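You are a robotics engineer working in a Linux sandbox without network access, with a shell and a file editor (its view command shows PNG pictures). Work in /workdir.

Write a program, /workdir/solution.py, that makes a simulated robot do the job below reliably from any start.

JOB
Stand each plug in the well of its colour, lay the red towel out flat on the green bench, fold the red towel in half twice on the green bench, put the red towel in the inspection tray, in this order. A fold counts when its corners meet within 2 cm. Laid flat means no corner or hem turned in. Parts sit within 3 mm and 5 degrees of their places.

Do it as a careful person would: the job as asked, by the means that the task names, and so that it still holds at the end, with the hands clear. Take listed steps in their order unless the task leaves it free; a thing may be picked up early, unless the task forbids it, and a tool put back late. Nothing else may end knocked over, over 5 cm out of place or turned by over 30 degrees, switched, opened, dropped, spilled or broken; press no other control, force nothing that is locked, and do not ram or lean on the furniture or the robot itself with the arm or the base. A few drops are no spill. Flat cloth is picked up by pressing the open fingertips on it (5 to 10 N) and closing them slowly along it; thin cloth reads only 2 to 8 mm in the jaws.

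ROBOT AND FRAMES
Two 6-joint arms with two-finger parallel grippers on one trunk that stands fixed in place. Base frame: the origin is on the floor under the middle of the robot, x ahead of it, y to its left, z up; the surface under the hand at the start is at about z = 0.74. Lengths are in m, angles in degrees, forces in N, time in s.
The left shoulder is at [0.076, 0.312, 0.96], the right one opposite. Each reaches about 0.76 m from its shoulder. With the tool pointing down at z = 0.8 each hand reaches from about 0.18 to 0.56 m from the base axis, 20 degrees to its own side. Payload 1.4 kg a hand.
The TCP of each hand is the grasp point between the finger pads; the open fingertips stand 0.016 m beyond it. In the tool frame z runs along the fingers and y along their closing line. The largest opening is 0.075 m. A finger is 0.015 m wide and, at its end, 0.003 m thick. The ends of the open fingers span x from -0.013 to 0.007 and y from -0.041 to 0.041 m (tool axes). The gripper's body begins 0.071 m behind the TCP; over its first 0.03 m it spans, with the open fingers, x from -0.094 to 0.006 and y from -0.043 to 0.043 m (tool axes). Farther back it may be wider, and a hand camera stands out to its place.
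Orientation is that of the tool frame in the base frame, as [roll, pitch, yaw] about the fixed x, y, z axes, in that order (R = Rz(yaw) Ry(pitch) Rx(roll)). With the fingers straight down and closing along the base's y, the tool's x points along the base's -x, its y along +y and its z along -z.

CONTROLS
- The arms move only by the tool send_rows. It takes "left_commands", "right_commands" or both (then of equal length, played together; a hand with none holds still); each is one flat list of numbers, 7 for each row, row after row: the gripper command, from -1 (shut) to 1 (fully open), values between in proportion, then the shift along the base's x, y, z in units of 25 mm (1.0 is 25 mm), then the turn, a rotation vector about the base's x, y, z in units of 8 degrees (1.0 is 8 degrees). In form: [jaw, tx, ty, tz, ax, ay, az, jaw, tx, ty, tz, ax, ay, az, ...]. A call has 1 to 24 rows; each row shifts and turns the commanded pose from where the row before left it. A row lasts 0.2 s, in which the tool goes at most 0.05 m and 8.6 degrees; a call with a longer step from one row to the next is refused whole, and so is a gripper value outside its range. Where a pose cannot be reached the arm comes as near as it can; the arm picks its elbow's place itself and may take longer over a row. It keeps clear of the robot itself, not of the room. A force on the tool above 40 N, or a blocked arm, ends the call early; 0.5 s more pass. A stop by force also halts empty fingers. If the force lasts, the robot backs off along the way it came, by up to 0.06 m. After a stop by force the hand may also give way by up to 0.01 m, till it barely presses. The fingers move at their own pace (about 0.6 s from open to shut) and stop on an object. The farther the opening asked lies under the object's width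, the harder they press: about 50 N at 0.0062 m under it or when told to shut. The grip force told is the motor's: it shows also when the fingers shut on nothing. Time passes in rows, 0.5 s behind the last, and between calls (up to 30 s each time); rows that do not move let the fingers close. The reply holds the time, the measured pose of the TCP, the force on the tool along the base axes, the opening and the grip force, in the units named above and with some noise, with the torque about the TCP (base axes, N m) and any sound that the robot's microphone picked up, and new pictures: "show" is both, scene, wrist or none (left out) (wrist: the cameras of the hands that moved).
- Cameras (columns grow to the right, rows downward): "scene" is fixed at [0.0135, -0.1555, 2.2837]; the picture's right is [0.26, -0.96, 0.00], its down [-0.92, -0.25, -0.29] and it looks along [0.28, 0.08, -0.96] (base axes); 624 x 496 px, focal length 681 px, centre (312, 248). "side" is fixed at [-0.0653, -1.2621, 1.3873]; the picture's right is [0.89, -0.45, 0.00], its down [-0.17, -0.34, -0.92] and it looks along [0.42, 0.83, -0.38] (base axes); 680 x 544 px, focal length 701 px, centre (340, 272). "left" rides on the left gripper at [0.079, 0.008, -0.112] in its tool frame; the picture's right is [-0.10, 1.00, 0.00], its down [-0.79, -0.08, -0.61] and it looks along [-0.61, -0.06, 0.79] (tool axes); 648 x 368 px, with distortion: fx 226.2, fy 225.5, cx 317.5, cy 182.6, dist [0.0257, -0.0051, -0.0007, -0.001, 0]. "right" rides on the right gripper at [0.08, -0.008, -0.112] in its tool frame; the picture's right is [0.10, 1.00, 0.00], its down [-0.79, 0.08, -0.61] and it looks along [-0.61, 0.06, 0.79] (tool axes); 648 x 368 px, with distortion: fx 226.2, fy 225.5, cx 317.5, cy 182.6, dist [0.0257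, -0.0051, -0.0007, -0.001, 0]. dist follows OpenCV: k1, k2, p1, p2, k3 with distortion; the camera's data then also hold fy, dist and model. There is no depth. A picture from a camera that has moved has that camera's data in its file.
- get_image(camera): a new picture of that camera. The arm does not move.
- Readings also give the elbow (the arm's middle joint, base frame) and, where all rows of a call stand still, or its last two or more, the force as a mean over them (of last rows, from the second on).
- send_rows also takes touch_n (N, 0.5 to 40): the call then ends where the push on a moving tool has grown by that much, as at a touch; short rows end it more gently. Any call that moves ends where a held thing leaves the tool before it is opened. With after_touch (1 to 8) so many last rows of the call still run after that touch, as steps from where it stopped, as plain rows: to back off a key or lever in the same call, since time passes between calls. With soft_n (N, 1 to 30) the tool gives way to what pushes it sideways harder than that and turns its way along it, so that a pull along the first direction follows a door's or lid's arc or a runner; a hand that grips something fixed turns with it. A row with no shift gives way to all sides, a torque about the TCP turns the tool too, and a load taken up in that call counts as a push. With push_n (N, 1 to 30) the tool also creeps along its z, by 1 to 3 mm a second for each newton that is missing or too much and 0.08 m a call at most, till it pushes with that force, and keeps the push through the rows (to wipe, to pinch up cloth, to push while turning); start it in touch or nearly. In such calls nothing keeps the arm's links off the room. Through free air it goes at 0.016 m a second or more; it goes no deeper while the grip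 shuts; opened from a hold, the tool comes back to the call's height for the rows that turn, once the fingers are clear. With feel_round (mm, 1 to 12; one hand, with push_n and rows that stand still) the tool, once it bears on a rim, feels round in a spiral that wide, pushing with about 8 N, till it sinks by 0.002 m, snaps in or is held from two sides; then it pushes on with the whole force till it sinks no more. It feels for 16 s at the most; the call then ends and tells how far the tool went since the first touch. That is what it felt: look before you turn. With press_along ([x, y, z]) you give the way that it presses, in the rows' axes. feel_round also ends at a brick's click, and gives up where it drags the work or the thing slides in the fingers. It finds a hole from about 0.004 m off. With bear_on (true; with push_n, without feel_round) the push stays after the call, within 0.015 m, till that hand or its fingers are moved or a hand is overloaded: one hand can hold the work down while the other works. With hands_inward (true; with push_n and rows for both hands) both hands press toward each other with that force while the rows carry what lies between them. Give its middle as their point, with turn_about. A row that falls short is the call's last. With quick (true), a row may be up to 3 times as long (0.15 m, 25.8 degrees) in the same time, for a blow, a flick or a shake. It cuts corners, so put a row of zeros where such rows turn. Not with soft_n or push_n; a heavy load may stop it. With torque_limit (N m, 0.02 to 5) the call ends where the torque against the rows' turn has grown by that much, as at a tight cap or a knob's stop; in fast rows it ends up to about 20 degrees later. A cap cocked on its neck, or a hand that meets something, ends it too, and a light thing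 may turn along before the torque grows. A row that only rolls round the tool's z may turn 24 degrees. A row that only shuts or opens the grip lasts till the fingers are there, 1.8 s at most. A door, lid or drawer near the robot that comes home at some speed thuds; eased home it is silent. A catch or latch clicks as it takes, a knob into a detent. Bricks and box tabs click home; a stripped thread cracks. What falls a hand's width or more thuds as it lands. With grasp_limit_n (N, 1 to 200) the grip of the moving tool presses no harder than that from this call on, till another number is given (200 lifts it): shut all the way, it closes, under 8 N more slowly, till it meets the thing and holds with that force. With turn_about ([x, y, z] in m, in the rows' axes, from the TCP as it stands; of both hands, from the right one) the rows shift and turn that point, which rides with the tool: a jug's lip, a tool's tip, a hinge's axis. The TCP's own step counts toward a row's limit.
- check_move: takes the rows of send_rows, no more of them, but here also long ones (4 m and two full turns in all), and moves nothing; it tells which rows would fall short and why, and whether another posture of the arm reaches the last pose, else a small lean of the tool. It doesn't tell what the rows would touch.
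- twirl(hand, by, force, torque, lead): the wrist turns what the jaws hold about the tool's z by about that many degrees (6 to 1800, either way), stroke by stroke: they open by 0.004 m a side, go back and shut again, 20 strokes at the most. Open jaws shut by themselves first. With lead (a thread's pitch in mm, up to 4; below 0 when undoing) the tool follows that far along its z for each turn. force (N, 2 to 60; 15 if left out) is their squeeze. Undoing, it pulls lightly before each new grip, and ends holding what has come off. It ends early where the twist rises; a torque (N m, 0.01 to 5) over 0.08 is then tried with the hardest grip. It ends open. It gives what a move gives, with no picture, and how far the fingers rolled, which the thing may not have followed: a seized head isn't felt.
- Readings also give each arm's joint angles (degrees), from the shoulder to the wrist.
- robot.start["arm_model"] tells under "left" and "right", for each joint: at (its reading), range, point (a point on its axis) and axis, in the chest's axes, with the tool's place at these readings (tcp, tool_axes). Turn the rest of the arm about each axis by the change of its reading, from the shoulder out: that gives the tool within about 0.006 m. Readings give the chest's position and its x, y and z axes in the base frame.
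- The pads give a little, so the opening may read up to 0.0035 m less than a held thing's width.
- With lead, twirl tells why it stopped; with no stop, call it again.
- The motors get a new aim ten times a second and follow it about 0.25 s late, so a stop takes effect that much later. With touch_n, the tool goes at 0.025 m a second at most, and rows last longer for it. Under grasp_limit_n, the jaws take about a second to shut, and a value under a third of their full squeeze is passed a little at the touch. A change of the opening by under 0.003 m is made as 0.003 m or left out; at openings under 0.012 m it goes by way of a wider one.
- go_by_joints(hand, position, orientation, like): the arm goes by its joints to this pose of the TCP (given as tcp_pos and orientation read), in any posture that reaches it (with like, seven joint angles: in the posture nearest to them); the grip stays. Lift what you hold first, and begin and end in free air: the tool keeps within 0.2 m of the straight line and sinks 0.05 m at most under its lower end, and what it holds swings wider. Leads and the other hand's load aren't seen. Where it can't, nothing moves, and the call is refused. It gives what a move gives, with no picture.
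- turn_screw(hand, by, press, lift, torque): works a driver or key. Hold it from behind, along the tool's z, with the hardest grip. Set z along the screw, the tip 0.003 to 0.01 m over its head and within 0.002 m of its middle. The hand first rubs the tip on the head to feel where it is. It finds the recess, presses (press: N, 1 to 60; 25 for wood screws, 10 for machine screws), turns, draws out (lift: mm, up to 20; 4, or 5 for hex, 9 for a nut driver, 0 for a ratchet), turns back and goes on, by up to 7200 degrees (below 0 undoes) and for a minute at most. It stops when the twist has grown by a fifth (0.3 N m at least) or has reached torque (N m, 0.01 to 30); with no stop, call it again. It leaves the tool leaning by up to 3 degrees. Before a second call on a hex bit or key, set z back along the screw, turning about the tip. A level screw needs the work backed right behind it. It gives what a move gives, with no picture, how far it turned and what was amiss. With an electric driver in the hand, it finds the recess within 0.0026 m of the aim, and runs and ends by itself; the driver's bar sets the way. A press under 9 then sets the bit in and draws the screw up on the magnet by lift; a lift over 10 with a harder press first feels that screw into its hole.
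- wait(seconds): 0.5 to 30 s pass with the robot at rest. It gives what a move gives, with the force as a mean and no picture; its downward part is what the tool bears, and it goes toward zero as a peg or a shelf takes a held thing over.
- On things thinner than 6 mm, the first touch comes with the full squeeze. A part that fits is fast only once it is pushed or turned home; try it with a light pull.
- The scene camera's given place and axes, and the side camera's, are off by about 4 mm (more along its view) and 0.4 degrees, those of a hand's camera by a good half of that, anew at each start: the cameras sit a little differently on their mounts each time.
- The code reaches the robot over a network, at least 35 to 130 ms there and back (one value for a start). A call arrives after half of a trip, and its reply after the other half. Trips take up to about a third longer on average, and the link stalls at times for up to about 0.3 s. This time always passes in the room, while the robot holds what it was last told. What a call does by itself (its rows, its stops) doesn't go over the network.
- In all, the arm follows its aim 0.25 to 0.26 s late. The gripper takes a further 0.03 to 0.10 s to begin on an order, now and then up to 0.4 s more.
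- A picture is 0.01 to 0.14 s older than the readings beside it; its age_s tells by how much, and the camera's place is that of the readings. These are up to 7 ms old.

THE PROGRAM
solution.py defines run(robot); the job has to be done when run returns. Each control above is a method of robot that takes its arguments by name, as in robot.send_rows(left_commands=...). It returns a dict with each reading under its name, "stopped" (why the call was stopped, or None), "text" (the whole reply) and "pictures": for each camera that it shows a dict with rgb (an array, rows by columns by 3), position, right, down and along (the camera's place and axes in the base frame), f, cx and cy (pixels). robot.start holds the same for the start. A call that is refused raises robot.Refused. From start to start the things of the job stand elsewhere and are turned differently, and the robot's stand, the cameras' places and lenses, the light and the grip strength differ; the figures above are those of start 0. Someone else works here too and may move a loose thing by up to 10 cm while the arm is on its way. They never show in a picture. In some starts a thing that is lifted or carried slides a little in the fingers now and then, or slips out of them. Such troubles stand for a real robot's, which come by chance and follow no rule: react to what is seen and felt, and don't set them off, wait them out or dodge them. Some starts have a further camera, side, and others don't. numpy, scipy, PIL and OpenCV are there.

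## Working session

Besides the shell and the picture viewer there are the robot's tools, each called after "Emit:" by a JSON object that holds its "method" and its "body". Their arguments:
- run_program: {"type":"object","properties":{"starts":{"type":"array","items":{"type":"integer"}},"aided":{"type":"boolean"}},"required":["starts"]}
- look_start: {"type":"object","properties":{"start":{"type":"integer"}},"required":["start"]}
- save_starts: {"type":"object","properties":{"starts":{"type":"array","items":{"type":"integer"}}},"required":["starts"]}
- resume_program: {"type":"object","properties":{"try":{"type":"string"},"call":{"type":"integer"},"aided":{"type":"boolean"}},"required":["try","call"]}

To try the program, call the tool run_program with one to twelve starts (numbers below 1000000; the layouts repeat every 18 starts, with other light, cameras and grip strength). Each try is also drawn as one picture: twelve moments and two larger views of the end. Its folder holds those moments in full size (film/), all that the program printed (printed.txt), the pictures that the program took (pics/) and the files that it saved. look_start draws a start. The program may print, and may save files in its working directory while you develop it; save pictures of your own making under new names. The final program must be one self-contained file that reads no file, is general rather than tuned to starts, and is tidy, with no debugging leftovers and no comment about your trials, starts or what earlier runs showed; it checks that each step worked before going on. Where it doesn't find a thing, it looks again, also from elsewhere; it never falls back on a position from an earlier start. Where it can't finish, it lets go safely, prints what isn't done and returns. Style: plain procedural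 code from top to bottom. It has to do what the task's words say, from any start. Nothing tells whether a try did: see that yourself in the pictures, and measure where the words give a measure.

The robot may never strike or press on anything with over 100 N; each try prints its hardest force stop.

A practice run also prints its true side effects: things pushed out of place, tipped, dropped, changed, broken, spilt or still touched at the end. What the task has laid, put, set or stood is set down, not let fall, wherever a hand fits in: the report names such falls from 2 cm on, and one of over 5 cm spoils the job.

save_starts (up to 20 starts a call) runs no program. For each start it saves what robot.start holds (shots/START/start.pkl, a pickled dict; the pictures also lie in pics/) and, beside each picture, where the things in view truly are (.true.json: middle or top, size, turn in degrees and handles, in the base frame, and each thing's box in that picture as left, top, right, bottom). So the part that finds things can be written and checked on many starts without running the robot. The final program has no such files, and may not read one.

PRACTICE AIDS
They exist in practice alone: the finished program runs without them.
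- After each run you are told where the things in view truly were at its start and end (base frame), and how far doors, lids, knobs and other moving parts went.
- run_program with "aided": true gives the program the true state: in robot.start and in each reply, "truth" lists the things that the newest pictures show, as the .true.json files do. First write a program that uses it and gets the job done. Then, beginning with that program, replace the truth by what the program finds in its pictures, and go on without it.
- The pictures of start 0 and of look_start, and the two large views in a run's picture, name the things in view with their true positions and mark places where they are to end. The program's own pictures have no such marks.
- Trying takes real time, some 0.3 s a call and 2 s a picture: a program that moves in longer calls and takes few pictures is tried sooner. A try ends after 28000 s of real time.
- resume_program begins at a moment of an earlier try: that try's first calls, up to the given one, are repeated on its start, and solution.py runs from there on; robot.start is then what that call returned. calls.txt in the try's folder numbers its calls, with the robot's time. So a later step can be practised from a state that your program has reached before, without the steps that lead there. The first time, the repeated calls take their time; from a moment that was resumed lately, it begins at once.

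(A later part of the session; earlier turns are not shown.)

Emit:
{"method": "run_program", "body": {"starts": [63,59,80,18,28,71,20,79,22,31,60,49], "aided": true}}

```text
start 63: the program ran to its end; ended at 641 s after 340 calls; force stops 0; side effects: kt white on the floor; kt orange on the floor; kt green on the floor; kt blue on the floor; kt black on the floor; kt yellow is still touched; picture: runs/120_start63/film.png
truly, at the start (base frame, m): white setting plug middle [0.594, 0.304, 0.768], turned -74.0 degrees; yellow setting plug middle [0.523, 0.215, 0.768], turned 48.0 degrees; orange setting plug middle [0.318, 0.245, 0.768], turned 145.0 degrees; green setting plug middle [0.429, 0.241, 0.768], turned -25.0 degrees; blue setting plug middle [0.576, 0.196, 0.768], turned 146.0 degrees; black setting plug middle [0.38, 0.467, 0.768], turned -142.0 degrees; red towel middle [0.446, 0.096, 0.758], its own corners [[0.476, 0.098, 0.741], [0.557, 0.024, 0.756], [0.403, 0.113, 0.741], [0.408, 0.211, 0.741]], 27% lying open; green bench top [0.598, 0.02, 0.74], turned -90.0 degrees; inspection tray top [0.497, -0.27, 0.744], turned -90.0 degrees; inspection tray middle [0.458, -0.27, 0.752], turned -90.0 degrees
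truly, at the end (base frame, m): white setting plug middle [0.299, 0.439, 0.008], turned -29.0 degrees; yellow setting plug middle [0.135, 0.353, 0.865], turned 134.0 degrees; orange setting plug middle [0.118, 1.362, 0.011], turned 132.0 degrees; green setting plug middle [0.049, 0.486, 0.012], turned -142.0 degrees; blue setting plug middle [-0.145, 1.094, 0.028], turned 118.0 degrees; black setting plug middle [0.203, 0.673, 0.016], turned 132.0 degrees; red towel middle [0.471, -0.011, 0.743], its own corners [[0.586, 0.0, 0.743], [0.59, -0.007, 0.741], [0.591, -0.013, 0.741], [0.579, -0.001, 0.759]], 27% lying open; green bench top [0.598, 0.02, 0.74], turned -90.0 degrees; inspection tray top [0.497, -0.27, 0.744], turned -90.0 degrees; inspection tray middle [0.458, -0.27, 0.752], turned -90.0 degrees; inspection leaflet middle [0.818, 0.036, 0.873], turned -85.0 degrees
call cap

start 59: the program ran to its end; ended at 637 s after 340 calls; force stops 0; side effects: kt white on the floor; kt yellow on the floor; kt green on the floor; kt blue on the floor; kt black on the floor; kt orange is still touched; picture: runs/120_start59/film.png
truly, at the start (base frame, m): white setting plug middle [0.359, 0.187, 0.768], turned -33.0 degrees; yellow setting plug middle [0.316, 0.2, 0.768], turned -112.0 degrees; orange setting plug middle [0.542, 0.149, 0.768], turned 27.0 degrees; green setting plug middle [0.463, 0.13, 0.768], turned -95.0 degrees; blue setting plug middle [0.477, 0.247, 0.768], turned -91.0 degrees; black setting plug middle [0.356, 0.131, 0.768], turned -125.0 degrees; red towel middle [0.462, -0.087, 0.76], its own corners [[0.484, -0.096, 0.741], [0.523, -0.2, 0.755], [0.392, -0.033, 0.741], [0.467, 0.024, 0.741]], 21% lying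 open; green bench top [0.598, -0.18, 0.74], turned -90.0 degrees; inspection tray top [0.497, -0.47, 0.744], turned -90.0 degrees; inspection tray middle [0.458, -0.47, 0.752], turned -90.0 degrees
truly, at the end (base frame, m): white setting plug middle [0.424, 1.295, 0.009], turned 51.0 degrees; yellow setting plug middle [0.064, 0.855, 0.009], turned 4.0 degrees; orange setting plug middle [0.088, 0.412, 0.884], turned 129.0 degrees; green setting plug middle [0.416, 1.16, 0.012], turned 161.0 degrees; blue setting plug middle [0.128, 0.758, 0.028], turned 105.0 degrees; black setting plug middle [0.155, 0.699, 0.028], turned -19.0 degrees; red towel middle [0.509, -0.465, 0.748], its own corners [[0.601, -0.386, 0.748], [0.601, -0.393, 0.745], [0.602, -0.389, 0.76], [0.599, -0.388, 0.754]], 26% lying open; green bench top [0.598, -0.18, 0.74], turned -90.0 degrees; inspection tray top [0.497, -0.47, 0.744], turned -90.0 degrees; inspection tray middle [0.458, -0.47, 0.752], turned -90.0 degrees
The job is done.

start 80: the program ran to its end; ended at 665 s after 340 calls; force stops 0; side effects: kt white on the floor; kt yellow on the floor; kt orange on the floor; kt green on the floor; kt blue on the floor; kt black on the floor; picture: runs/120_start80/film.png
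truly, at the start (base frame, m): white setting plug middle [0.403, 0.33, 0.768], turned 75.0 degrees; yellow setting plug middle [0.625, 0.302, 0.768], turned 171.0 degrees; orange setting plug middle [0.577, 0.373, 0.768], turned 108.0 degrees; green setting plug middle [0.695, 0.293, 0.768], turned -113.0 degrees; blue setting plug middle [0.55, 0.084, 0.768], turned 148.0 degrees; black setting plug middle [0.281, 0.305, 0.768], turned -84.0 degrees; red towel middle [0.456, 0.0, 0.759], its own corners [[0.483, 0.005, 0.741], [0.57, -0.045, 0.752], [0.392, -0.01, 0.741], [0.355, 0.081, 0.741]], 22% lying open; green bench top [0.598, -0.08, 0.74], turned -90.0 degrees; inspection tray top [0.497, -0.37, 0.744], turned -90.0 degrees; inspection tray middle [0.458, -0.37, 0.752], turned -90.0 degrees
truly, at the end (base frame, m): white setting plug middle [-0.614, 0.188, 0.008], turned 128.0 degrees; yellow setting plug middle [0.257, 0.4, 0.009], turned -3.0 degrees; orange setting plug middle [0.087, 0.647, 0.011], turned 18.0 degrees; green setting plug middle [0.193, 0.905, 0.012], turned -62.0 degrees; blue setting plug middle [0.371, 0.203, 0.013], turned -139.0 degrees; black setting plug middle [0.235, 0.723, 0.013], turned -46.0 degrees; red towel middle [0.445, 0.007, 0.755], its own corners [[0.439, 0.006, 0.743], [0.414, 0.232, 0.75], [0.456, 0.065, 0.741], [0.434, -0.213, 0.78]], 54% lying open; green bench top [0.598, -0.08, 0.74], turned -90.0 degrees; inspection tray top [0.497, -0.37, 0.744], turned -90.0 degrees; inspection tray middle [0.458, -0.37, 0.752], turned -90.0 degrees; inspection leaflet middle [0.781, -0.157, 0.873], turned -88.0 degrees
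The towel is not as it should be; starting again from flat.
call cap

start 18: the program ran to its end; ended at 677 s after 340 calls; force stops 0; side effects: kt white on the floor; kt green on the floor; kt blue on the floor; kt black on the floor; kt yellow is still touched; kt green was dropped, not set down; picture: runs/120_start18/film.png
truly, at the start (base frame, m): white setting plug middle [0.318, 0.309, 0.768], turned -30.0 degrees; yellow setting plug middle [0.687, 0.296, 0.768], turned -27.0 degrees; orange setting plug middle [0.59, 0.327, 0.768], turned -151.0 degrees; green setting plug middle [0.267, 0.227, 0.768], turned 3.0 degrees; blue setting plug middle [0.408, 0.246, 0.768], turned -118.0 degrees; black setting plug middle [0.359, 0.365, 0.768], turned 67.0 degrees; red towel middle [0.366, 0.099, 0.758], its own corners [[0.391, 0.105, 0.741], [0.464, 0.022, 0.759], [0.309, 0.124, 0.751], [0.295, 0.215, 0.741]], 23% lying open; green bench top [0.548, -0.03, 0.74], turned -90.0 degrees; inspection tray top [0.447, -0.32, 0.744], turned -90.0 degrees; inspection tray middle [0.408, -0.32, 0.752], turned -90.0 degrees; inspection leaflet middle [0.744, -0.063, 0.873], turned -84.0 degrees
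truly, at the end (base frame, m): white setting plug middle [-0.198, 0.79, 0.008], turned 15.0 degrees; yellow setting plug middle [0.124, 0.413, 0.865], turned 155.0 degrees; orange setting plug middle [0.608, 0.278, 0.751], turned -156.0 degrees; green setting plug middle [-0.181, 0.378, 0.012], turned -37.0 degrees; blue setting plug middle [0.265, 0.466, 0.028], turned 39.0 degrees; black setting plug middle [0.112, 0.737, 0.016], turned 143.0 degrees; red towel middle [0.407, 0.008, 0.742], its own corners [[0.585, -0.068, 0.748], [0.248, -0.058, 0.743], [0.23, -0.07, 0.747], [0.583, -0.068, 0.741]], 49% lying open; green bench top [0.548, -0.03, 0.74], turned -90.0 degrees; inspection tray top [0.447, -0.32, 0.744], turned -90.0 degrees; inspection leaflet middle [0.744, -0.063, 0.873], turned -84.0 degrees; inspection tray middle [0.408, -0.32, 0.752], turned -90.0 degrees
call cap

start 28: the program ran to its end; ended at 660 s after 340 calls; force stops 0; side effects: kt yellow on the floor; kt orange on the floor; kt green on the floor; kt blue on the floor; kt black on the floor; kt white is still touched; picture: runs/120_start28/film.png
truly, at the start (base frame, m): white setting plug middle [0.574, 0.347, 0.768], turned -68.0 degrees; yellow setting plug middle [0.419, 0.424, 0.768], turned 82.0 degrees; orange setting plug middle [0.477, 0.212, 0.768], turned 174.0 degrees; green setting plug middle [0.651, 0.379, 0.768], turned 84.0 degrees; blue setting plug middle [0.293, 0.341, 0.768], turned -39.0 degrees; black setting plug middle [0.426, 0.375, 0.768], turned -24.0 degrees; red towel middle [0.476, 0.158, 0.761], its own corners [[0.506, 0.166, 0.741], [0.58, 0.09, 0.756], [0.402, 0.168, 0.741], [0.382, 0.271, 0.742]], 24% lying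 open; green bench top [0.598, 0.02, 0.74], turned -90.0 degrees; inspection tray top [0.497, -0.27, 0.744], turned -90.0 degrees; inspection tray middle [0.458, -0.27, 0.752], turned -90.0 degrees
truly, at the end (base frame, m): white setting plug middle [0.15, 0.404, 0.864], turned -134.0 degrees; yellow setting plug middle [0.659, 1.26, 0.009], turned -27.0 degrees; orange setting plug middle [0.158, 0.703, 0.011], turned -22.0 degrees; green setting plug middle [0.211, 0.242, 0.012], turned -98.0 degrees; blue setting plug middle [0.277, 1.029, 0.028], turned -126.0 degrees; black setting plug middle [0.239, 0.354, 0.013], turned 11.0 degrees; red towel middle [0.399, -0.032, 0.744], its own corners [[0.469, -0.113, 0.745], [0.469, -0.12, 0.745], [0.458, -0.125, 0.741], [0.457, -0.113, 0.745]], 26% lying open; green bench top [0.598, 0.02, 0.74], turned -90.0 degrees; inspection tray top [0.497, -0.27, 0.744], turned -90.0 degrees; inspection tray middle [0.458, -0.27, 0.752], turned -90.0 degrees; inspection leaflet middle [0.769, -0.095, 0.873], turned -87.0 degrees
The towel is not as it should be; starting again from flat.
call cap

start 71: the program ran to its end; ended at 643 s after 340 calls; force stops 0; side effects: kt white on the floor; kt yellow on the floor; kt orange on the floor; kt blue is still touched; kt green was dropped, not set down; kt white was dropped, not set down; picture: runs/120_start71/film.png
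truly, at the start (base frame, m): white setting plug middle [0.469, 0.254, 0.768], turned -156.0 degrees; yellow setting plug middle [0.366, 0.202, 0.768], turned -69.0 degrees; orange setting plug middle [0.634, 0.201, 0.768], turned 170.0 degrees; green setting plug middle [0.484, 0.191, 0.768], turned -59.0 degrees; blue setting plug middle [0.682, 0.169, 0.768], turned -165.0 degrees; black setting plug middle [0.388, 0.126, 0.768], turned 45.0 degrees; red towel middle [0.426, -0.045, 0.761], its own corners [[0.448, -0.043, 0.741], [0.511, -0.125, 0.76], [0.376, -0.023, 0.741], [0.352, 0.061, 0.747]], 20% lying open; green bench top [0.648, -0.13, 0.74], turned -90.0 degrees; inspection tray top [0.547, -0.42, 0.744], turned -90.0 degrees; inspection tray middle [0.508, -0.42, 0.752], turned -90.0 degrees
truly, at the end (base frame, m): white setting plug middle [0.075, 1.082, 0.008], turned 172.0 degrees; yellow setting plug middle [0.182, 1.066, 0.009], turned -3.0 degrees; orange setting plug middle [0.025, 1.067, 0.011], turned 47.0 degrees; green setting plug middle [-0.031, 0.18, 0.058], turned 27.0 degrees; blue setting plug middle [0.144, 0.385, 0.868], turned -108.0 degrees; black setting plug middle [0.0, 1.03, 0.013], turned -157.0 degrees; red towel middle [0.546, -0.136, 0.744], its own corners [[0.636, -0.06, 0.75], [0.641, -0.065, 0.743], [0.644, -0.071, 0.742], [0.639, -0.062, 0.75]], 26% lying open; green bench top [0.648, -0.13, 0.74], turned -90.0 degrees; inspection tray top [0.547, -0.42, 0.744], turned -90.0 degrees; inspection tray middle [0.508, -0.42, 0.752], turned -90.0 degrees
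call cap

start 20: the program ran to its end; ended at 591 s after 340 calls; force stops 0; side effects: kt white on the floor; kt yellow on the floor; kt orange on the floor; kt blue on the floor; kt yellow was dropped, not set down; kt orange was dropped, not set down; picture: runs/120_start20/film.png
truly, at the start (base frame, m): white setting plug middle [0.621, 0.112, 0.768], turned 6.0 degrees; yellow setting plug middle [0.265, 0.163, 0.768], turned -144.0 degrees; orange setting plug middle [0.527, 0.217, 0.768], turned 103.0 degrees; green setting plug middle [0.441, 0.154, 0.768], turned -73.0 degrees; blue setting plug middle [0.661, 0.29, 0.768], turned -126.0 degrees; black setting plug middle [0.409, 0.214, 0.768], turned -71.0 degrees; red towel middle [0.349, 0.006, 0.758], its own corners [[0.382, 0.002, 0.741], [0.411, -0.108, 0.752], [0.309, 0.059, 0.741], [0.335, 0.137, 0.741]], 24% lying open; green bench top [0.548, -0.13, 0.74], turned -90.0 degrees; inspection tray top [0.447, -0.42, 0.744], turned -90.0 degrees; inspection tray middle [0.408, -0.42, 0.752], turned -90.0 degrees; inspection leaflet middle [0.704, -0.142, 0.873], turned -92.0 degrees
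truly, at the end (base frame, m): white setting plug middle [0.053, 0.352, 0.008], turned 135.0 degrees; yellow setting plug middle [0.32, 0.61, 0.009], turned 17.0 degrees; orange setting plug middle [0.205, 0.626, 0.011], turned -48.0 degrees; green setting plug middle [0.593, 0.056, 0.752], turned -38.0 degrees; blue setting plug middle [-0.364, 0.669, 0.013], turned 76.0 degrees; black setting plug middle [0.559, 0.146, 0.768], turned -104.0 degrees; red towel middle [0.404, 0.038, 0.742], its own corners [[0.564, 0.185, 0.743], [0.54, -0.148, 0.741], [0.203, -0.105, 0.741], [0.265, 0.237, 0.749]], 93% lying open; green bench top [0.548, -0.13, 0.74], turned -90.0 degrees; inspection tray top [0.447, -0.42, 0.744], turned -90.0 degrees; inspection leaflet middle [0.704, -0.142, 0.873], turned -92.0 degrees; inspection tray middle [0.408, -0.42, 0.752], turned -90.0 degrees
call cap

start 79: the program ran to its end; ended at 614 s after 340 calls; force stops 0; side effects: kt white on the floor; kt yellow on the floor; kt orange on the floor; kt black on the floor; kt blue is still touched; kt towel is still touched; picture: runs/120_start79/film.png
truly, at the start (base frame, m): white setting plug middle [0.707, 0.467, 0.768], turned -52.0 degrees; yellow setting plug middle [0.333, 0.413, 0.768], turned 90.0 degrees; orange setting plug middle [0.522, 0.375, 0.768], turned -20.0 degrees; green setting plug middle [0.414, 0.453, 0.768], turned 10.0 degrees; blue setting plug middle [0.6, 0.386, 0.768], turned -123.0 degrees; black setting plug middle [0.306, 0.336, 0.768], turned 174.0 degrees; red towel middle [0.467, 0.256, 0.761], its own corners [[0.489, 0.259, 0.741], [0.561, 0.174, 0.757], [0.412, 0.286, 0.757], [0.397, 0.374, 0.741]], 21% lying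 open; green bench top [0.598, 0.12, 0.74], turned -90.0 degrees; inspection tray top [0.497, -0.17, 0.744], turned -90.0 degrees; inspection tray middle [0.458, -0.17, 0.752], turned -90.0 degrees
truly, at the end (base frame, m): white setting plug middle [0.15, 0.668, 0.008], turned 20.0 degrees; yellow setting plug middle [0.278, 0.709, 0.009], turned -168.0 degrees; orange setting plug middle [0.047, 0.543, 0.011], turned 119.0 degrees; green setting plug middle [0.266, 0.394, 0.752], turned -129.0 degrees; blue setting plug middle [0.088, 0.414, 0.884], turned -46.0 degrees; black setting plug middle [0.389, 0.617, 0.028], turned -97.0 degrees; red towel middle [0.441, 0.116, 0.743], its own corners [[0.614, 0.043, 0.741], [0.261, 0.045, 0.749], [0.269, 0.024, 0.75], [0.622, 0.042, 0.741]], 50% lying open; green bench top [0.598, 0.12, 0.74], turned -90.0 degrees; inspection tray top [0.497, -0.17, 0.744], turned -90.0 degrees; inspection leaflet middle [0.803, 0.163, 0.873], turned -86.0 degrees; inspection tray middle [0.458, -0.17, 0.752], turned -90.0 degrees
call cap

start 22: the program ran to its end; ended at 654 s after 340 calls; force stops 0; side effects: kt white on the floor; kt yellow on the floor; kt green on the floor; kt black on the floor; kt orange is still touched; kt blue is still touched; picture: runs/120_start22/film.png
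truly, at the start (base frame, m): white setting plug middle [0.525, 0.079, 0.768], turned 179.0 degrees; yellow setting plug middle [0.493, 0.199, 0.768], turned 60.0 degrees; orange setting plug middle [0.728, 0.174, 0.768], turned 74.0 degrees; green setting plug middle [0.587, 0.031, 0.768], turned -170.0 degrees; blue setting plug middle [0.695, 0.104, 0.768], turned -94.0 degrees; black setting plug middle [0.344, 0.108, 0.768], turned -169.0 degrees; red towel middle [0.451, -0.1, 0.758], its own corners [[0.479, -0.095, 0.741], [0.57, -0.155, 0.751], [0.362, -0.089, 0.741], [0.358, 0.009, 0.741]], 26% lying open; green bench top [0.598, -0.18, 0.74], turned -90.0 degrees; inspection tray top [0.497, -0.47, 0.744], turned -90.0 degrees; inspection tray middle [0.458, -0.47, 0.752], turned -90.0 degrees
truly, at the end (base frame, m): white setting plug middle [0.06, 0.523, 0.008], turned 19.0 degrees; yellow setting plug middle [0.027, 0.438, 0.01], turned 98.0 degrees; orange setting plug middle [0.113, 0.413, 0.867], turned 138.0 degrees; green setting plug middle [0.137, 0.437, 0.028], turned -36.0 degrees; blue setting plug middle [0.134, 0.373, 0.869], turned -40.0 degrees; black setting plug middle [0.199, 0.712, 0.028], turned 174.0 degrees; red towel middle [0.498, -0.188, 0.744], its own corners [[0.582, -0.102, 0.742], [0.577, -0.099, 0.743], [0.585, -0.106, 0.749], [0.583, -0.107, 0.741]], 26% lying open; green bench top [0.598, -0.18, 0.74], turned -90.0 degrees; inspection tray top [0.497, -0.47, 0.744], turned -90.0 degrees; inspection tray middle [0.458, -0.47, 0.752], turned -90.0 degrees; inspection leaflet middle [0.793, -0.258, 0.873], turned -99.0 degrees
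call cap

start 31: the program ran to its end; ended at 566 s after 340 calls; force stops 0; side effects: kt white on the floor; kt yellow on the floor; kt orange on the floor; kt green on the floor; kt blue on the floor; kt black on the floor; picture: runs/120_start31/film.png
truly, at the start (base frame, m): white setting plug middle [0.705, 0.332, 0.768], turned -172.0 degrees; yellow setting plug middle [0.365, 0.21, 0.768], turned 100.0 degrees; orange setting plug middle [0.442, 0.265, 0.768], turned 32.0 degrees; green setting plug middle [0.302, 0.299, 0.768], turned -173.0 degrees; blue setting plug middle [0.515, 0.287, 0.768], turned 118.0 degrees; black setting plug middle [0.45, 0.348, 0.768], turned 36.0 degrees; red towel middle [0.35, 0.074, 0.758], its own corners [[0.375, 0.084, 0.741], [0.457, 0.004, 0.758], [0.271, 0.073, 0.741], [0.223, 0.165, 0.741]], 25% lying open; green bench top [0.548, -0.03, 0.74], turned -90.0 degrees; inspection tray top [0.447, -0.32, 0.744], turned -90.0 degrees; inspection tray middle [0.408, -0.32, 0.752], turned -90.0 degrees; inspection leaflet middle [0.735, -0.125, 0.873], turned -80.0 degrees
truly, at the end (base frame, m): white setting plug middle [-0.027, 0.544, 0.008], turned -127.0 degrees; yellow setting plug middle [0.188, 1.414, 0.009], turned 87.0 degrees; orange setting plug middle [0.065, 0.334, 0.011], turned 139.0 degrees; green setting plug middle [0.021, 1.151, 0.028], turned -38.0 degrees; blue setting plug middle [0.016, 0.795, 0.015], turned -43.0 degrees; black setting plug middle [0.169, 0.778, 0.013], turned -173.0 degrees; red towel middle [0.383, 0.033, 0.742], its own corners [[0.559, -0.148, 0.749], [0.51, 0.166, 0.741], [0.208, 0.213, 0.741], [0.208, -0.133, 0.741]], 95% lying open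; green bench top [0.548, -0.03, 0.74], turned -90.0 degrees; inspection tray top [0.447, -0.32, 0.744], turned -90.0 degrees; inspection tray middle [0.408, -0.32, 0.752], turned -90.0 degrees
call cap

start 60: the program ran to its end; ended at 671 s after 340 calls; force stops 0; side effects: kt white on the floor; kt yellow on the floor; kt orange on the floor; kt green on the floor; kt blue on the floor; kt black on the floor; picture: runs/120_start60/film.png
truly, at the start (base frame, m): white setting plug middle [0.675, 0.289, 0.768], turned 142.0 degrees; yellow setting plug middle [0.436, 0.335, 0.768], turned -81.0 degrees; orange setting plug middle [0.41, 0.2, 0.768], turned 144.0 degrees; green setting plug middle [0.507, 0.178, 0.768], turned -54.0 degrees; blue setting plug middle [0.511, 0.255, 0.768], turned 129.0 degrees; black setting plug middle [0.321, 0.242, 0.768], turned -107.0 degrees; red towel middle [0.301, 0.063, 0.758], its own corners [[0.324, 0.057, 0.741], [0.392, -0.026, 0.754], [0.227, 0.094, 0.744], [0.22, 0.182, 0.744]], 23% lying open; green bench top [0.498, -0.08, 0.74], turned -90.0 degrees; inspection tray top [0.397, -0.37, 0.744], turned -90.0 degrees; inspection tray middle [0.358, -0.37, 0.752], turned -90.0 degrees; inspection leaflet middle [0.692, -0.061, 0.873], turned -81.0 degrees
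truly, at the end (base frame, m): white setting plug middle [0.273, 0.686, 0.008], turned -84.0 degrees; yellow setting plug middle [-0.001, 1.143, 0.009], turned -12.0 degrees; orange setting plug middle [-0.017, 0.541, 0.011], turned -112.0 degrees; green setting plug middle [0.105, 1.388, 0.012], turned -163.0 degrees; blue setting plug middle [0.076, 0.255, 0.026], turned 74.0 degrees; black setting plug middle [0.097, 0.903, 0.016], turned 14.0 degrees; red towel middle [0.555, -0.022, 0.976], its own corners [[0.566, -0.161, 1.117], [0.549, -0.207, 0.814], [0.574, 0.14, 0.796], [0.542, 0.142, 1.141]], 12% lying open; green bench top [0.498, -0.08, 0.74], turned -90.0 degrees; inspection tray top [0.397, -0.37, 0.744], turned -90.0 degrees; inspection leaflet middle [0.692, -0.061, 0.873], turned -81.0 degrees
Starting again with the towel: the right arm has no clear way
call cap

start 49: the program ran to its end; ended at 663 s after 340 calls; force stops 0; side effects: kt white on the floor; kt yellow on the floor; kt orange on the floor; kt green on the floor; kt blue on the floor; kt black on the floor; picture: runs/120_start49/film.png
truly, at the start (base frame, m): white setting plug middle [0.705, 0.332, 0.768], turned -172.0 degrees; yellow setting plug middle [0.364, 0.211, 0.768], turned 100.0 degrees; orange setting plug middle [0.442, 0.265, 0.768], turned 32.0 degrees; green setting plug middle [0.302, 0.299, 0.768], turned -173.0 degrees; blue setting plug middle [0.515, 0.287, 0.768], turned 118.0 degrees; black setting plug middle [0.45, 0.349, 0.768], turned 36.0 degrees; red towel middle [0.35, 0.074, 0.758], its own corners [[0.375, 0.084, 0.741], [0.457, 0.005, 0.758], [0.271, 0.073, 0.741], [0.223, 0.165, 0.741]], 25% lying open;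 green bench top [0.548, -0.03, 0.74], turned -90.0 degrees; inspection tray top [0.447, -0.32, 0.744], turned -90.0 degrees; inspection tray middle [0.408, -0.32, 0.752], turned -90.0 degrees
truly, at the end (base frame, m): white setting plug middle [0.368, 1.228, 0.008], turned -6.0 degrees; yellow setting plug middle [0.133, 0.591, 0.009], turned -43.0 degrees; orange setting plug middle [0.172, 0.232, 0.011], turned 33.0 degrees; green setting plug middle [0.059, 0.686, 0.012], turned 166.0 degrees; blue setting plug middle [0.177, 0.349, 0.013], turned -43.0 degrees; black setting plug middle [0.179, 0.848, 0.013], turned -53.0 degrees; red towel middle [0.39, -0.021, 0.744], its own corners [[0.463, -0.111, 0.741], [0.456, -0.113, 0.754], [0.469, -0.115, 0.751], [0.469, -0.109, 0.747]], 26% lying open; green bench top [0.548, -0.03, 0.74], turned -90.0 degrees; inspection tray top [0.447, -0.32, 0.744], turned -90.0 degrees; inspection tray middle [0.408, -0.32, 0.752], turned -90.0 degrees
call cap
```

```bash
cd /workdir; grep TRIAL runs/120_start*/notes.txt | cut -c1-160; python3 dev/m3.py 120 63 59 80 18 28 71 20 79 22 31 60 49 | cut -c1-260 | head -80
```

```text
runs/120_start18/notes.txt:[327] TRIAL 0.002 6.0 0.0425 0.0 0.0028 38
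runs/120_start18/notes.txt:[336] TRIAL 0.007 8.0 0.0425 -0.07 0.0046 38
runs/120_start22/notes.txt:[250] TRIAL 0.002 6.0 0.0425 0.0 0.0034 30
runs/120_start22/notes.txt:[259] TRIAL 0.007 8.0 0.0425 -0.07 0.0036 30
runs/120_start22/notes.txt:[270] TRIAL 0.014 4.5 0.0425 0.07 0.0038 30
runs/120_start28/notes.txt:[252] TRIAL 0.01 7.0 0.056 0.0 0.0031 38
runs/120_start28/notes.txt:[263] TRIAL 0.007 4.5 0.0425 -0.07 0.0029 38
runs/120_start28/notes.txt:[274] TRIAL 0.002 6.0 0.0425 0.07 0.0032 38
runs/120_start49/notes.txt:[268] TRIAL 0.007 4.5 0.0425 0.0 0.0032 38
runs/120_start49/notes.txt:[277] TRIAL 0.002 6.0 0.0425 -0.07 0.0032 38
runs/120_start49/notes.txt:[286] TRIAL 0.007 8.0 0.0425 0.07 0.0035 38
runs/120_start59/notes.txt:[234] TRIAL 0.007 4.5 0.0425 0.0 0.0031 30
runs/120_start59/notes.txt:[245] TRIAL 0.002 6.0 0.0425 -0.07 0.0031 30
runs/120_start59/notes.txt:[253] TRIAL 0.007 8.0 0.0425 0.07 0.0035 30
runs/120_start60/notes.txt:[253] TRIAL 0.007 8.0 0.0425 0.0 0.0024 30
runs/120_start60/notes.txt:[263] TRIAL 0.014 4.5 0.0425 -0.07 0.0032 30
runs/120_start60/notes.txt:[273] TRIAL 0.01 7.0 0.056 0.07 0.0034 30
runs/120_start63/notes.txt:[245] TRIAL 0.007 8.0 0.0425 0.0 0.0032 30
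runs/120_start63/notes.txt:[254] TRIAL 0.014 4.5 0.0425 -0.07 0.0024 30
runs/120_start63/notes.txt:[265] TRIAL 0.01 7.0 0.056 0.07 0.0104 30
runs/120_start71/notes.txt:[254] TRIAL 0.007 8.0 0.0425 0.0 0.0036 30
runs/120_start71/notes.txt:[265] TRIAL 0.014 4.5 0.0425 -0.07 0.0024 30
runs/120_start71/notes.txt:[276] TRIAL 0.01 7.0 0.056 0.07 0.0104 30
runs/120_start79/notes.txt:[265] TRIAL 0.014 4.5 0.0425 0.0 0.0036 30
runs/120_start79/notes.txt:[274] TRIAL 0.01 7.0 0.056 -0.07 0.0029 30
runs/120_start79/notes.txt:[283] TRIAL 0.007 4.5 0.0425 0.07 0.0021 30
runs/120_start80/notes.txt:[239] TRIAL 0.014 4.5 0.0425 0.0 0.0026 22
runs/120_start80/notes.txt:[249] TRIAL 0.01 7.0 0.056 -0.07 0.0056 22
runs/120_start80/notes.txt:[260] TRIAL 0.007 4.5 0.0425 0.07 0.0038 22
=== 63
[36]cal | [74]plugs | [75] 0.27() | DRAG | [148] 0.9() | COMB | [182] 1.0() | [183]fold_once 1.0() | [210]turn_half 0.52(1,3) | [175  176 353 354] 9.136 | [234]fold_again 0.51(1,3) | 173 176 354 356 ] 10.1251 | w032 | w428 | w024 | w42 | [289]fold_again 0.51(3
=== 59
[33]cal | [71]plugs | [72] 0.21() | DRAG | [140] 0.83() | COMB | [175] 1.0() | [176]fold_once 1.0() | [203]turn_half 0.51(2,5) | [173 174 353 355] 5.562 | [223]fold_again 0.51(3,5) | [171 173 355 356] 6.5703 | w031 | w421 | w031 | w421 | [278]fold_again 0.51(3
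=== 80
[34]cal | [76]plugs | [77] 0.22() | DRAG | [148] 0.8() | COMB | [183] 1.0() | [184]fold_once 1.0() | [208]turn_half 0.51(4,6) | [173 176 352 357] 6.9448 | [231]fold_again 0.51(2,6) | [173  173  353 356] 5.3641 | w026 | w422 | w056 | w56 | [285]fold_again 0.5(2
=== 18
[36]cal | [57] STOP stopped in row 3 (left hand): the held thing left the tool; the comman | [64] STOP stopped in row 1 (left hand): the held thing left the tool; the comman | [77]plugs | [78] 0.23() | DRAG | [155] 0.92() | BY | [185] 0.98() | IRON | IRON | [2
=== 28
[35]cal | [74]plugs | [75] 0.24() | DRAG | [157] 0.89() | COMB | [191] 0.99() | [192]fold_once 0.99() | [219]turn_half 0.51(5,7) | [175 176 352 355] 7.6398 | [242]fold_again 0.51(4,6) | [174 174 355   358] 7.7326 | w031 | w558 | w029 | w425 | [298]fold_again 0
=== 71
[34]cal | [76]plugs | [77] 0.2() | DRAG | [159] 0.8() | COMB | [197] 0.99() | [198]fold_once 0.99() | [226]turn_half 0.52(3,5) | [173  173 344 354 ] 10.0693 | [245]fold_again 0.51(2,5) | [169 171 353 354 ] 7.7202 | w036 | w42 | w024 | w42 | [298]fold_again 0.5
=== 20
[33]cal | [59] STOP stopped in row 3 (left hand): the held thing left the tool; the comman | [75]plugs | [76] 0.24() | DRAG | [146] 0.8() | COMB | [182] 0.95() | COMB | [218] 0.86() | BY | [275] 0.79() | COMB | [308] 0.96() | COMB
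=== 79
[32]cal | [71]plugs | [72] 0.21() | DRAG | [154] 0.82() | COMB | [192] 0.99() | IRON | [205] 0.99() | [206]fold_once 0.99() | [234]turn_half 0.51(12,23) | [173 177 350.    355] 9.3326 | [254]fold_again 0.51(10,22) | [173 176 354 358] 7.6018 | w036 | w424 | w02
=== 22
[33]cal | [79]plugs | [80] 0.26() | DRAG | [144] 0.81() | COMB | [180] 1.0() | IRON | [193] 1.0() | [194]fold_once 1.0() | [217]turn_half 0.51(3,5) | [175 176 353  355] 4.8755 | [239]fold_again 0.51(3,6) | [174  175 353 357] 5.7156 | w034 | w42 | w036 | w424 |
=== 31
[36]cal | [76]plugs | [77] 0.25() | DRAG | [151] 0.86() | BY | [198] 0.87() | COMB | [233] 0.98() | IRON | IRON | [256] 0.97() | IRON | IRON | [279] 0.97() | STRETCH | [300] 0.97() | STRETCH | [319] 0.96() | STRETCH | [338] 0.95() | COMB
=== 60
[35]cal | [75]plugs | [76] 0.23() | DRAG | [131] STOP stopped in row 3 (left hand): the held thing left the tool; the comma | [153] 0.85() | COMB | [186] 1.0() | IRON | [196] 1.0() | [197]fold_once 1.0() | [224]turn_half 0.51(14,19) | [173 176 355 362] 17.4066
=== 49
[35]cal | [75]plugs | [76] 0.25() | DRAG | [159] 0.86() | COMB | [194] 1.0() | IRON | [207] 1.0() | [208]fold_once 1.0() | [235]turn_half 0.52(2,6) | [175 176 353 355] 7.8639 | [257]fold_again 0.51(2,7) | [174 175 354 355] 9.3872 | w032 | w429 | w032 | w429 | 
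```

```bash
cd /workdir; cat src/90_run.py; cat dev/build.sh; grep -n "DEV" src/*.py | cut -c1-170 | head -80
```

```text
# ---------------------------------------------------------------- the whole job

def unseen_plugs(job):
    """The colours of the plugs that no close look shows in their wells."""
    unseen = list(COLOURS)
    for point in itertools.islice(viewpoints(job, in_rack(job.rack, WELLS_MIDDLE)), 4):
        travel(job, point.hand, point.place, point.axes, rest=1)
        view = hand_view(job, point.hand)
        unseen = [colour for colour in unseen if not shows_seated(job, view, colour)]
        if not unseen:
            break
    return unseen


def do_towel(job):
    """Flatten the towel, fold it and put it away; begin again from flat whenever a step has spoilt it.
    The last attempts allow for more."""
    for allowance in FOLD_ALLOWANCES:
        flatten(job)
        try:
            if fold_and_put_away(job, allowance):
                return
            print("The towel is not as it should be; starting again from flat.")
        except (Slipped, Trouble) as trouble:
            print("Starting again with the towel:", trouble)
            set_down(job)
        note("AGAIN")  #DEV
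    raise Trouble("the towel is not folded and in the tray")


def run(robot):
    robot = Spy(robot)  #DEV
    job, towel_done = new_job(robot), False
    try:
        survey(job)
        for hand in HANDS:
            calibrate(job, hand)
        checkpoint(job, "cal")  #DEV
        seat_plugs(job)
        checkpoint(job, "plugs")  #DEV
        do_towel(job)
        towel_done = True
        job.seated -= set(unseen_plugs(job))
        look_at_bench(job)
    except (Trouble, Slipped, robot.Refused) as trouble:
        print("Stopped:", trouble)
        let_go(job)
    undone = ["the %s plug in its well" % colour for colour in loose_colours(job)] + ["the towel folded in the tray"] * (not towel_done)
    print("Not done: " + "; ".join(undone) if undone else "The job is done.")
#!/bin/bash
# usage: build.sh [experiment.py]   (dev build)   |   build.sh final
cd /workdir
if [ "$1" == "final" ]; then
  cat src/*.py | grep -v '#DEV$' > solution.py
elif [ -n "$1" ]; then
  cat $(ls src/*.py | grep -v 90_) dev/devtools.py dev/$1 > solution.py
else
  cat src/*.py dev/devtools.py > solution.py
fi
python3 -m py_compile solution.py && wc -l solution.py
src/30_views.py:172:    dev_view(job, "scene", view, picture)  #DEV
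src/30_views.py:206:    note("  find_rack", agreeing, rack_likeness(view, guess + change))  #DEV
src/50_calibrate.py:65:    note("view", hand, "agree", view.agreeing, "surprise", round(surprise, 1), change[:3] * 1000, np.degrees(change[3:]))  #DEV
src/50_calibrate.py:75:    dev_view(job, hand, view, picture)  #DEV
src/50_calibrate.py:108:            note("  tip", hand, side, found - pixel)  #DEV
src/50_calibrate.py:128:        note("calibrated", hand, agreeing, np.degrees(arm.errors[:9]), arm.errors[9:15] * 1000)  #DEV
src/50_calibrate.py:192:    note("rack", job.rack, "leaflet", job.leaflet and (job.leaflet.foot, job.leaflet.half))  #DEV
src/62_plug_moves.py:85:            check_plug(job, colour, fit)  #DEV
src/62_plug_moves.py:136:    check_plug(job, colour, fit)  #DEV
src/62_plug_moves.py:148:    state(job, hand, "gripped")  #DEV
src/62_plug_moves.py:177:    state(job, hold.hand, "set down", pose(job, hold.hand)[0] - place)  #DEV
src/62_plug_moves.py:186:    note("  rack", agreeing, change * 1000)  #DEV
src/62_plug_moves.py:205:        check_held(job, hand, colour, view, grip, fit)  #DEV
src/62_plug_moves.py:211:        state(job, hand, "down", (pose(job, hand)[0] - place) * 1000)  #DEV
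src/62_plug_moves.py:214:            state(job, hand, "felt", (pose(job, hand)[0] - place) * 1000, job.reply["text"][-200:])  #DEV
src/62_plug_moves.py:226:    check_plug(job, colour, fit, well)  #DEV
src/62_plug_moves.py:249:        note("SLIPPED", colour, trouble)  #DEV
src/62_plug_moves.py:271:            note("PLAN", colour, plan.take.hand, plan.cost, plan.take.foot, plan.take.up, plan.put.foot, np.degrees(np.arcsin(-plan.take.axes[2, 
src/70_cloth_moves.py:85:    [state(job, hand, "pinched", tip(job, hand)) for hand in creeps]  #DEV
src/70_cloth_moves.py:113:        note("corner moved", moved)  #DEV
src/72_outline.py:114:    note("FLAT", round(towel.area / TOWEL_SIDE ** 2, 3), fills_rectangle(towel) and (np.array([c.missing for c in four_corners(towel)]) * 1000, np.a
src/72_outline.py:125:    note("SHAPE", folds, round(towel.area / TOWEL_SIDE ** 2, 3), spans * 1000, missing * 1000)  #DEV
src/72_outline.py:138:    note("  wrong", round(wrong.sum() * CELL ** 2 * 1e4, 1))  #DEV
src/72_outline.py:145:    towel_truth(job, "look"); side_shot(job)  #DEV
src/74_spread.py:56:            note("  taut", step, span, np.array(pulls))  #DEV
src/74_spread.py:68:    side_shot(job); towel_truth(job, "hanging")  #DEV
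src/74_spread.py:70:    side_shot(job); towel_truth(job, "laid"); note("  tips", tip(job, "left"), tip(job, "right"))  #DEV
src/74_spread.py:146:        towel_truth(job, "dragged")  #DEV
src/74_spread.py:151:        note("  end", end.tip, hanging, plan and plan.cost)  #DEV
src/75_slide.py:52:    note("slide", plan.cost, floors)  #DEV
src/75_slide.py:55:    [state(job, hand, "slid") for hand in poses]  #DEV
src/75_slide.py:94:    note("COMB")  #DEV
src/75_slide.py:114:        note("IRON", hold.hand, hold.point, hold.cost)  #DEV
src/75_slide.py:132:            note("STRETCH", pair.short, ends)  #DEV
src/75_slide.py:162:        checkpoint(job, "s%d" % DEV.calls)  #DEV
src/75_slide.py:173:                note("BY HEM" if plan else "DRAG")  #DEV
src/75_slide.py:183:            note("SLIPPED", repr(trouble))  #DEV
src/76_fold.py:78:    job.robot.get_image(camera=next(iter(poses))); towel_truth(job, "pleat")  #DEV
src/76_fold.py:96:        [state(job, hand, "  carried", tip(job, hand), np.degrees(np.arcsin(pose(job, hand)[1][:, 2] @ plan.way))) for hand in hands]  #DEV
src/76_fold.py:97:        side_shot(job, True); towel_truth(job, "carried")  #DEV
src/76_fold.py:130:    note("FOLD", folds, plan and (plan.cost, [(h.point, round(np.degrees(wrapped(h.yaw))), round(np.degrees(np.arccos(min(1, -h.axes[2, 2]))))) for h i
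src/76_fold.py:225:        state(job, "right", "hover", tip(job, "right"), np.degrees(np.arccos(-right_axes[2, 2]))); DEV.wrist and (job.robot.get_image(camera="right"), 
src/76_fold.py:227:        state(job, "right", "pinched", tip(job, "right")); DEV.wrist and (job.robot.get_image(camera="right"), towel_truth(job, "pleat"))  #DEV
src/76_fold.py:256:        checkpoint(job, "end")  #DEV
src/76_fold.py:257:        note("IN TRAY", is_in_tray(job, towel), (towel.middle - middle) * 1000)  #DEV
src/76_fold.py:272:            checkpoint(job, step.__name__)  #DEV
src/90_run.py:29:        note("AGAIN")  #DEV
src/90_run.py:34:    robot = Spy(robot)  #DEV
src/90_run.py:40:        checkpoint(job, "cal")  #DEV
src/90_run.py:42:        checkpoint(job, "plugs")  #DEV
```

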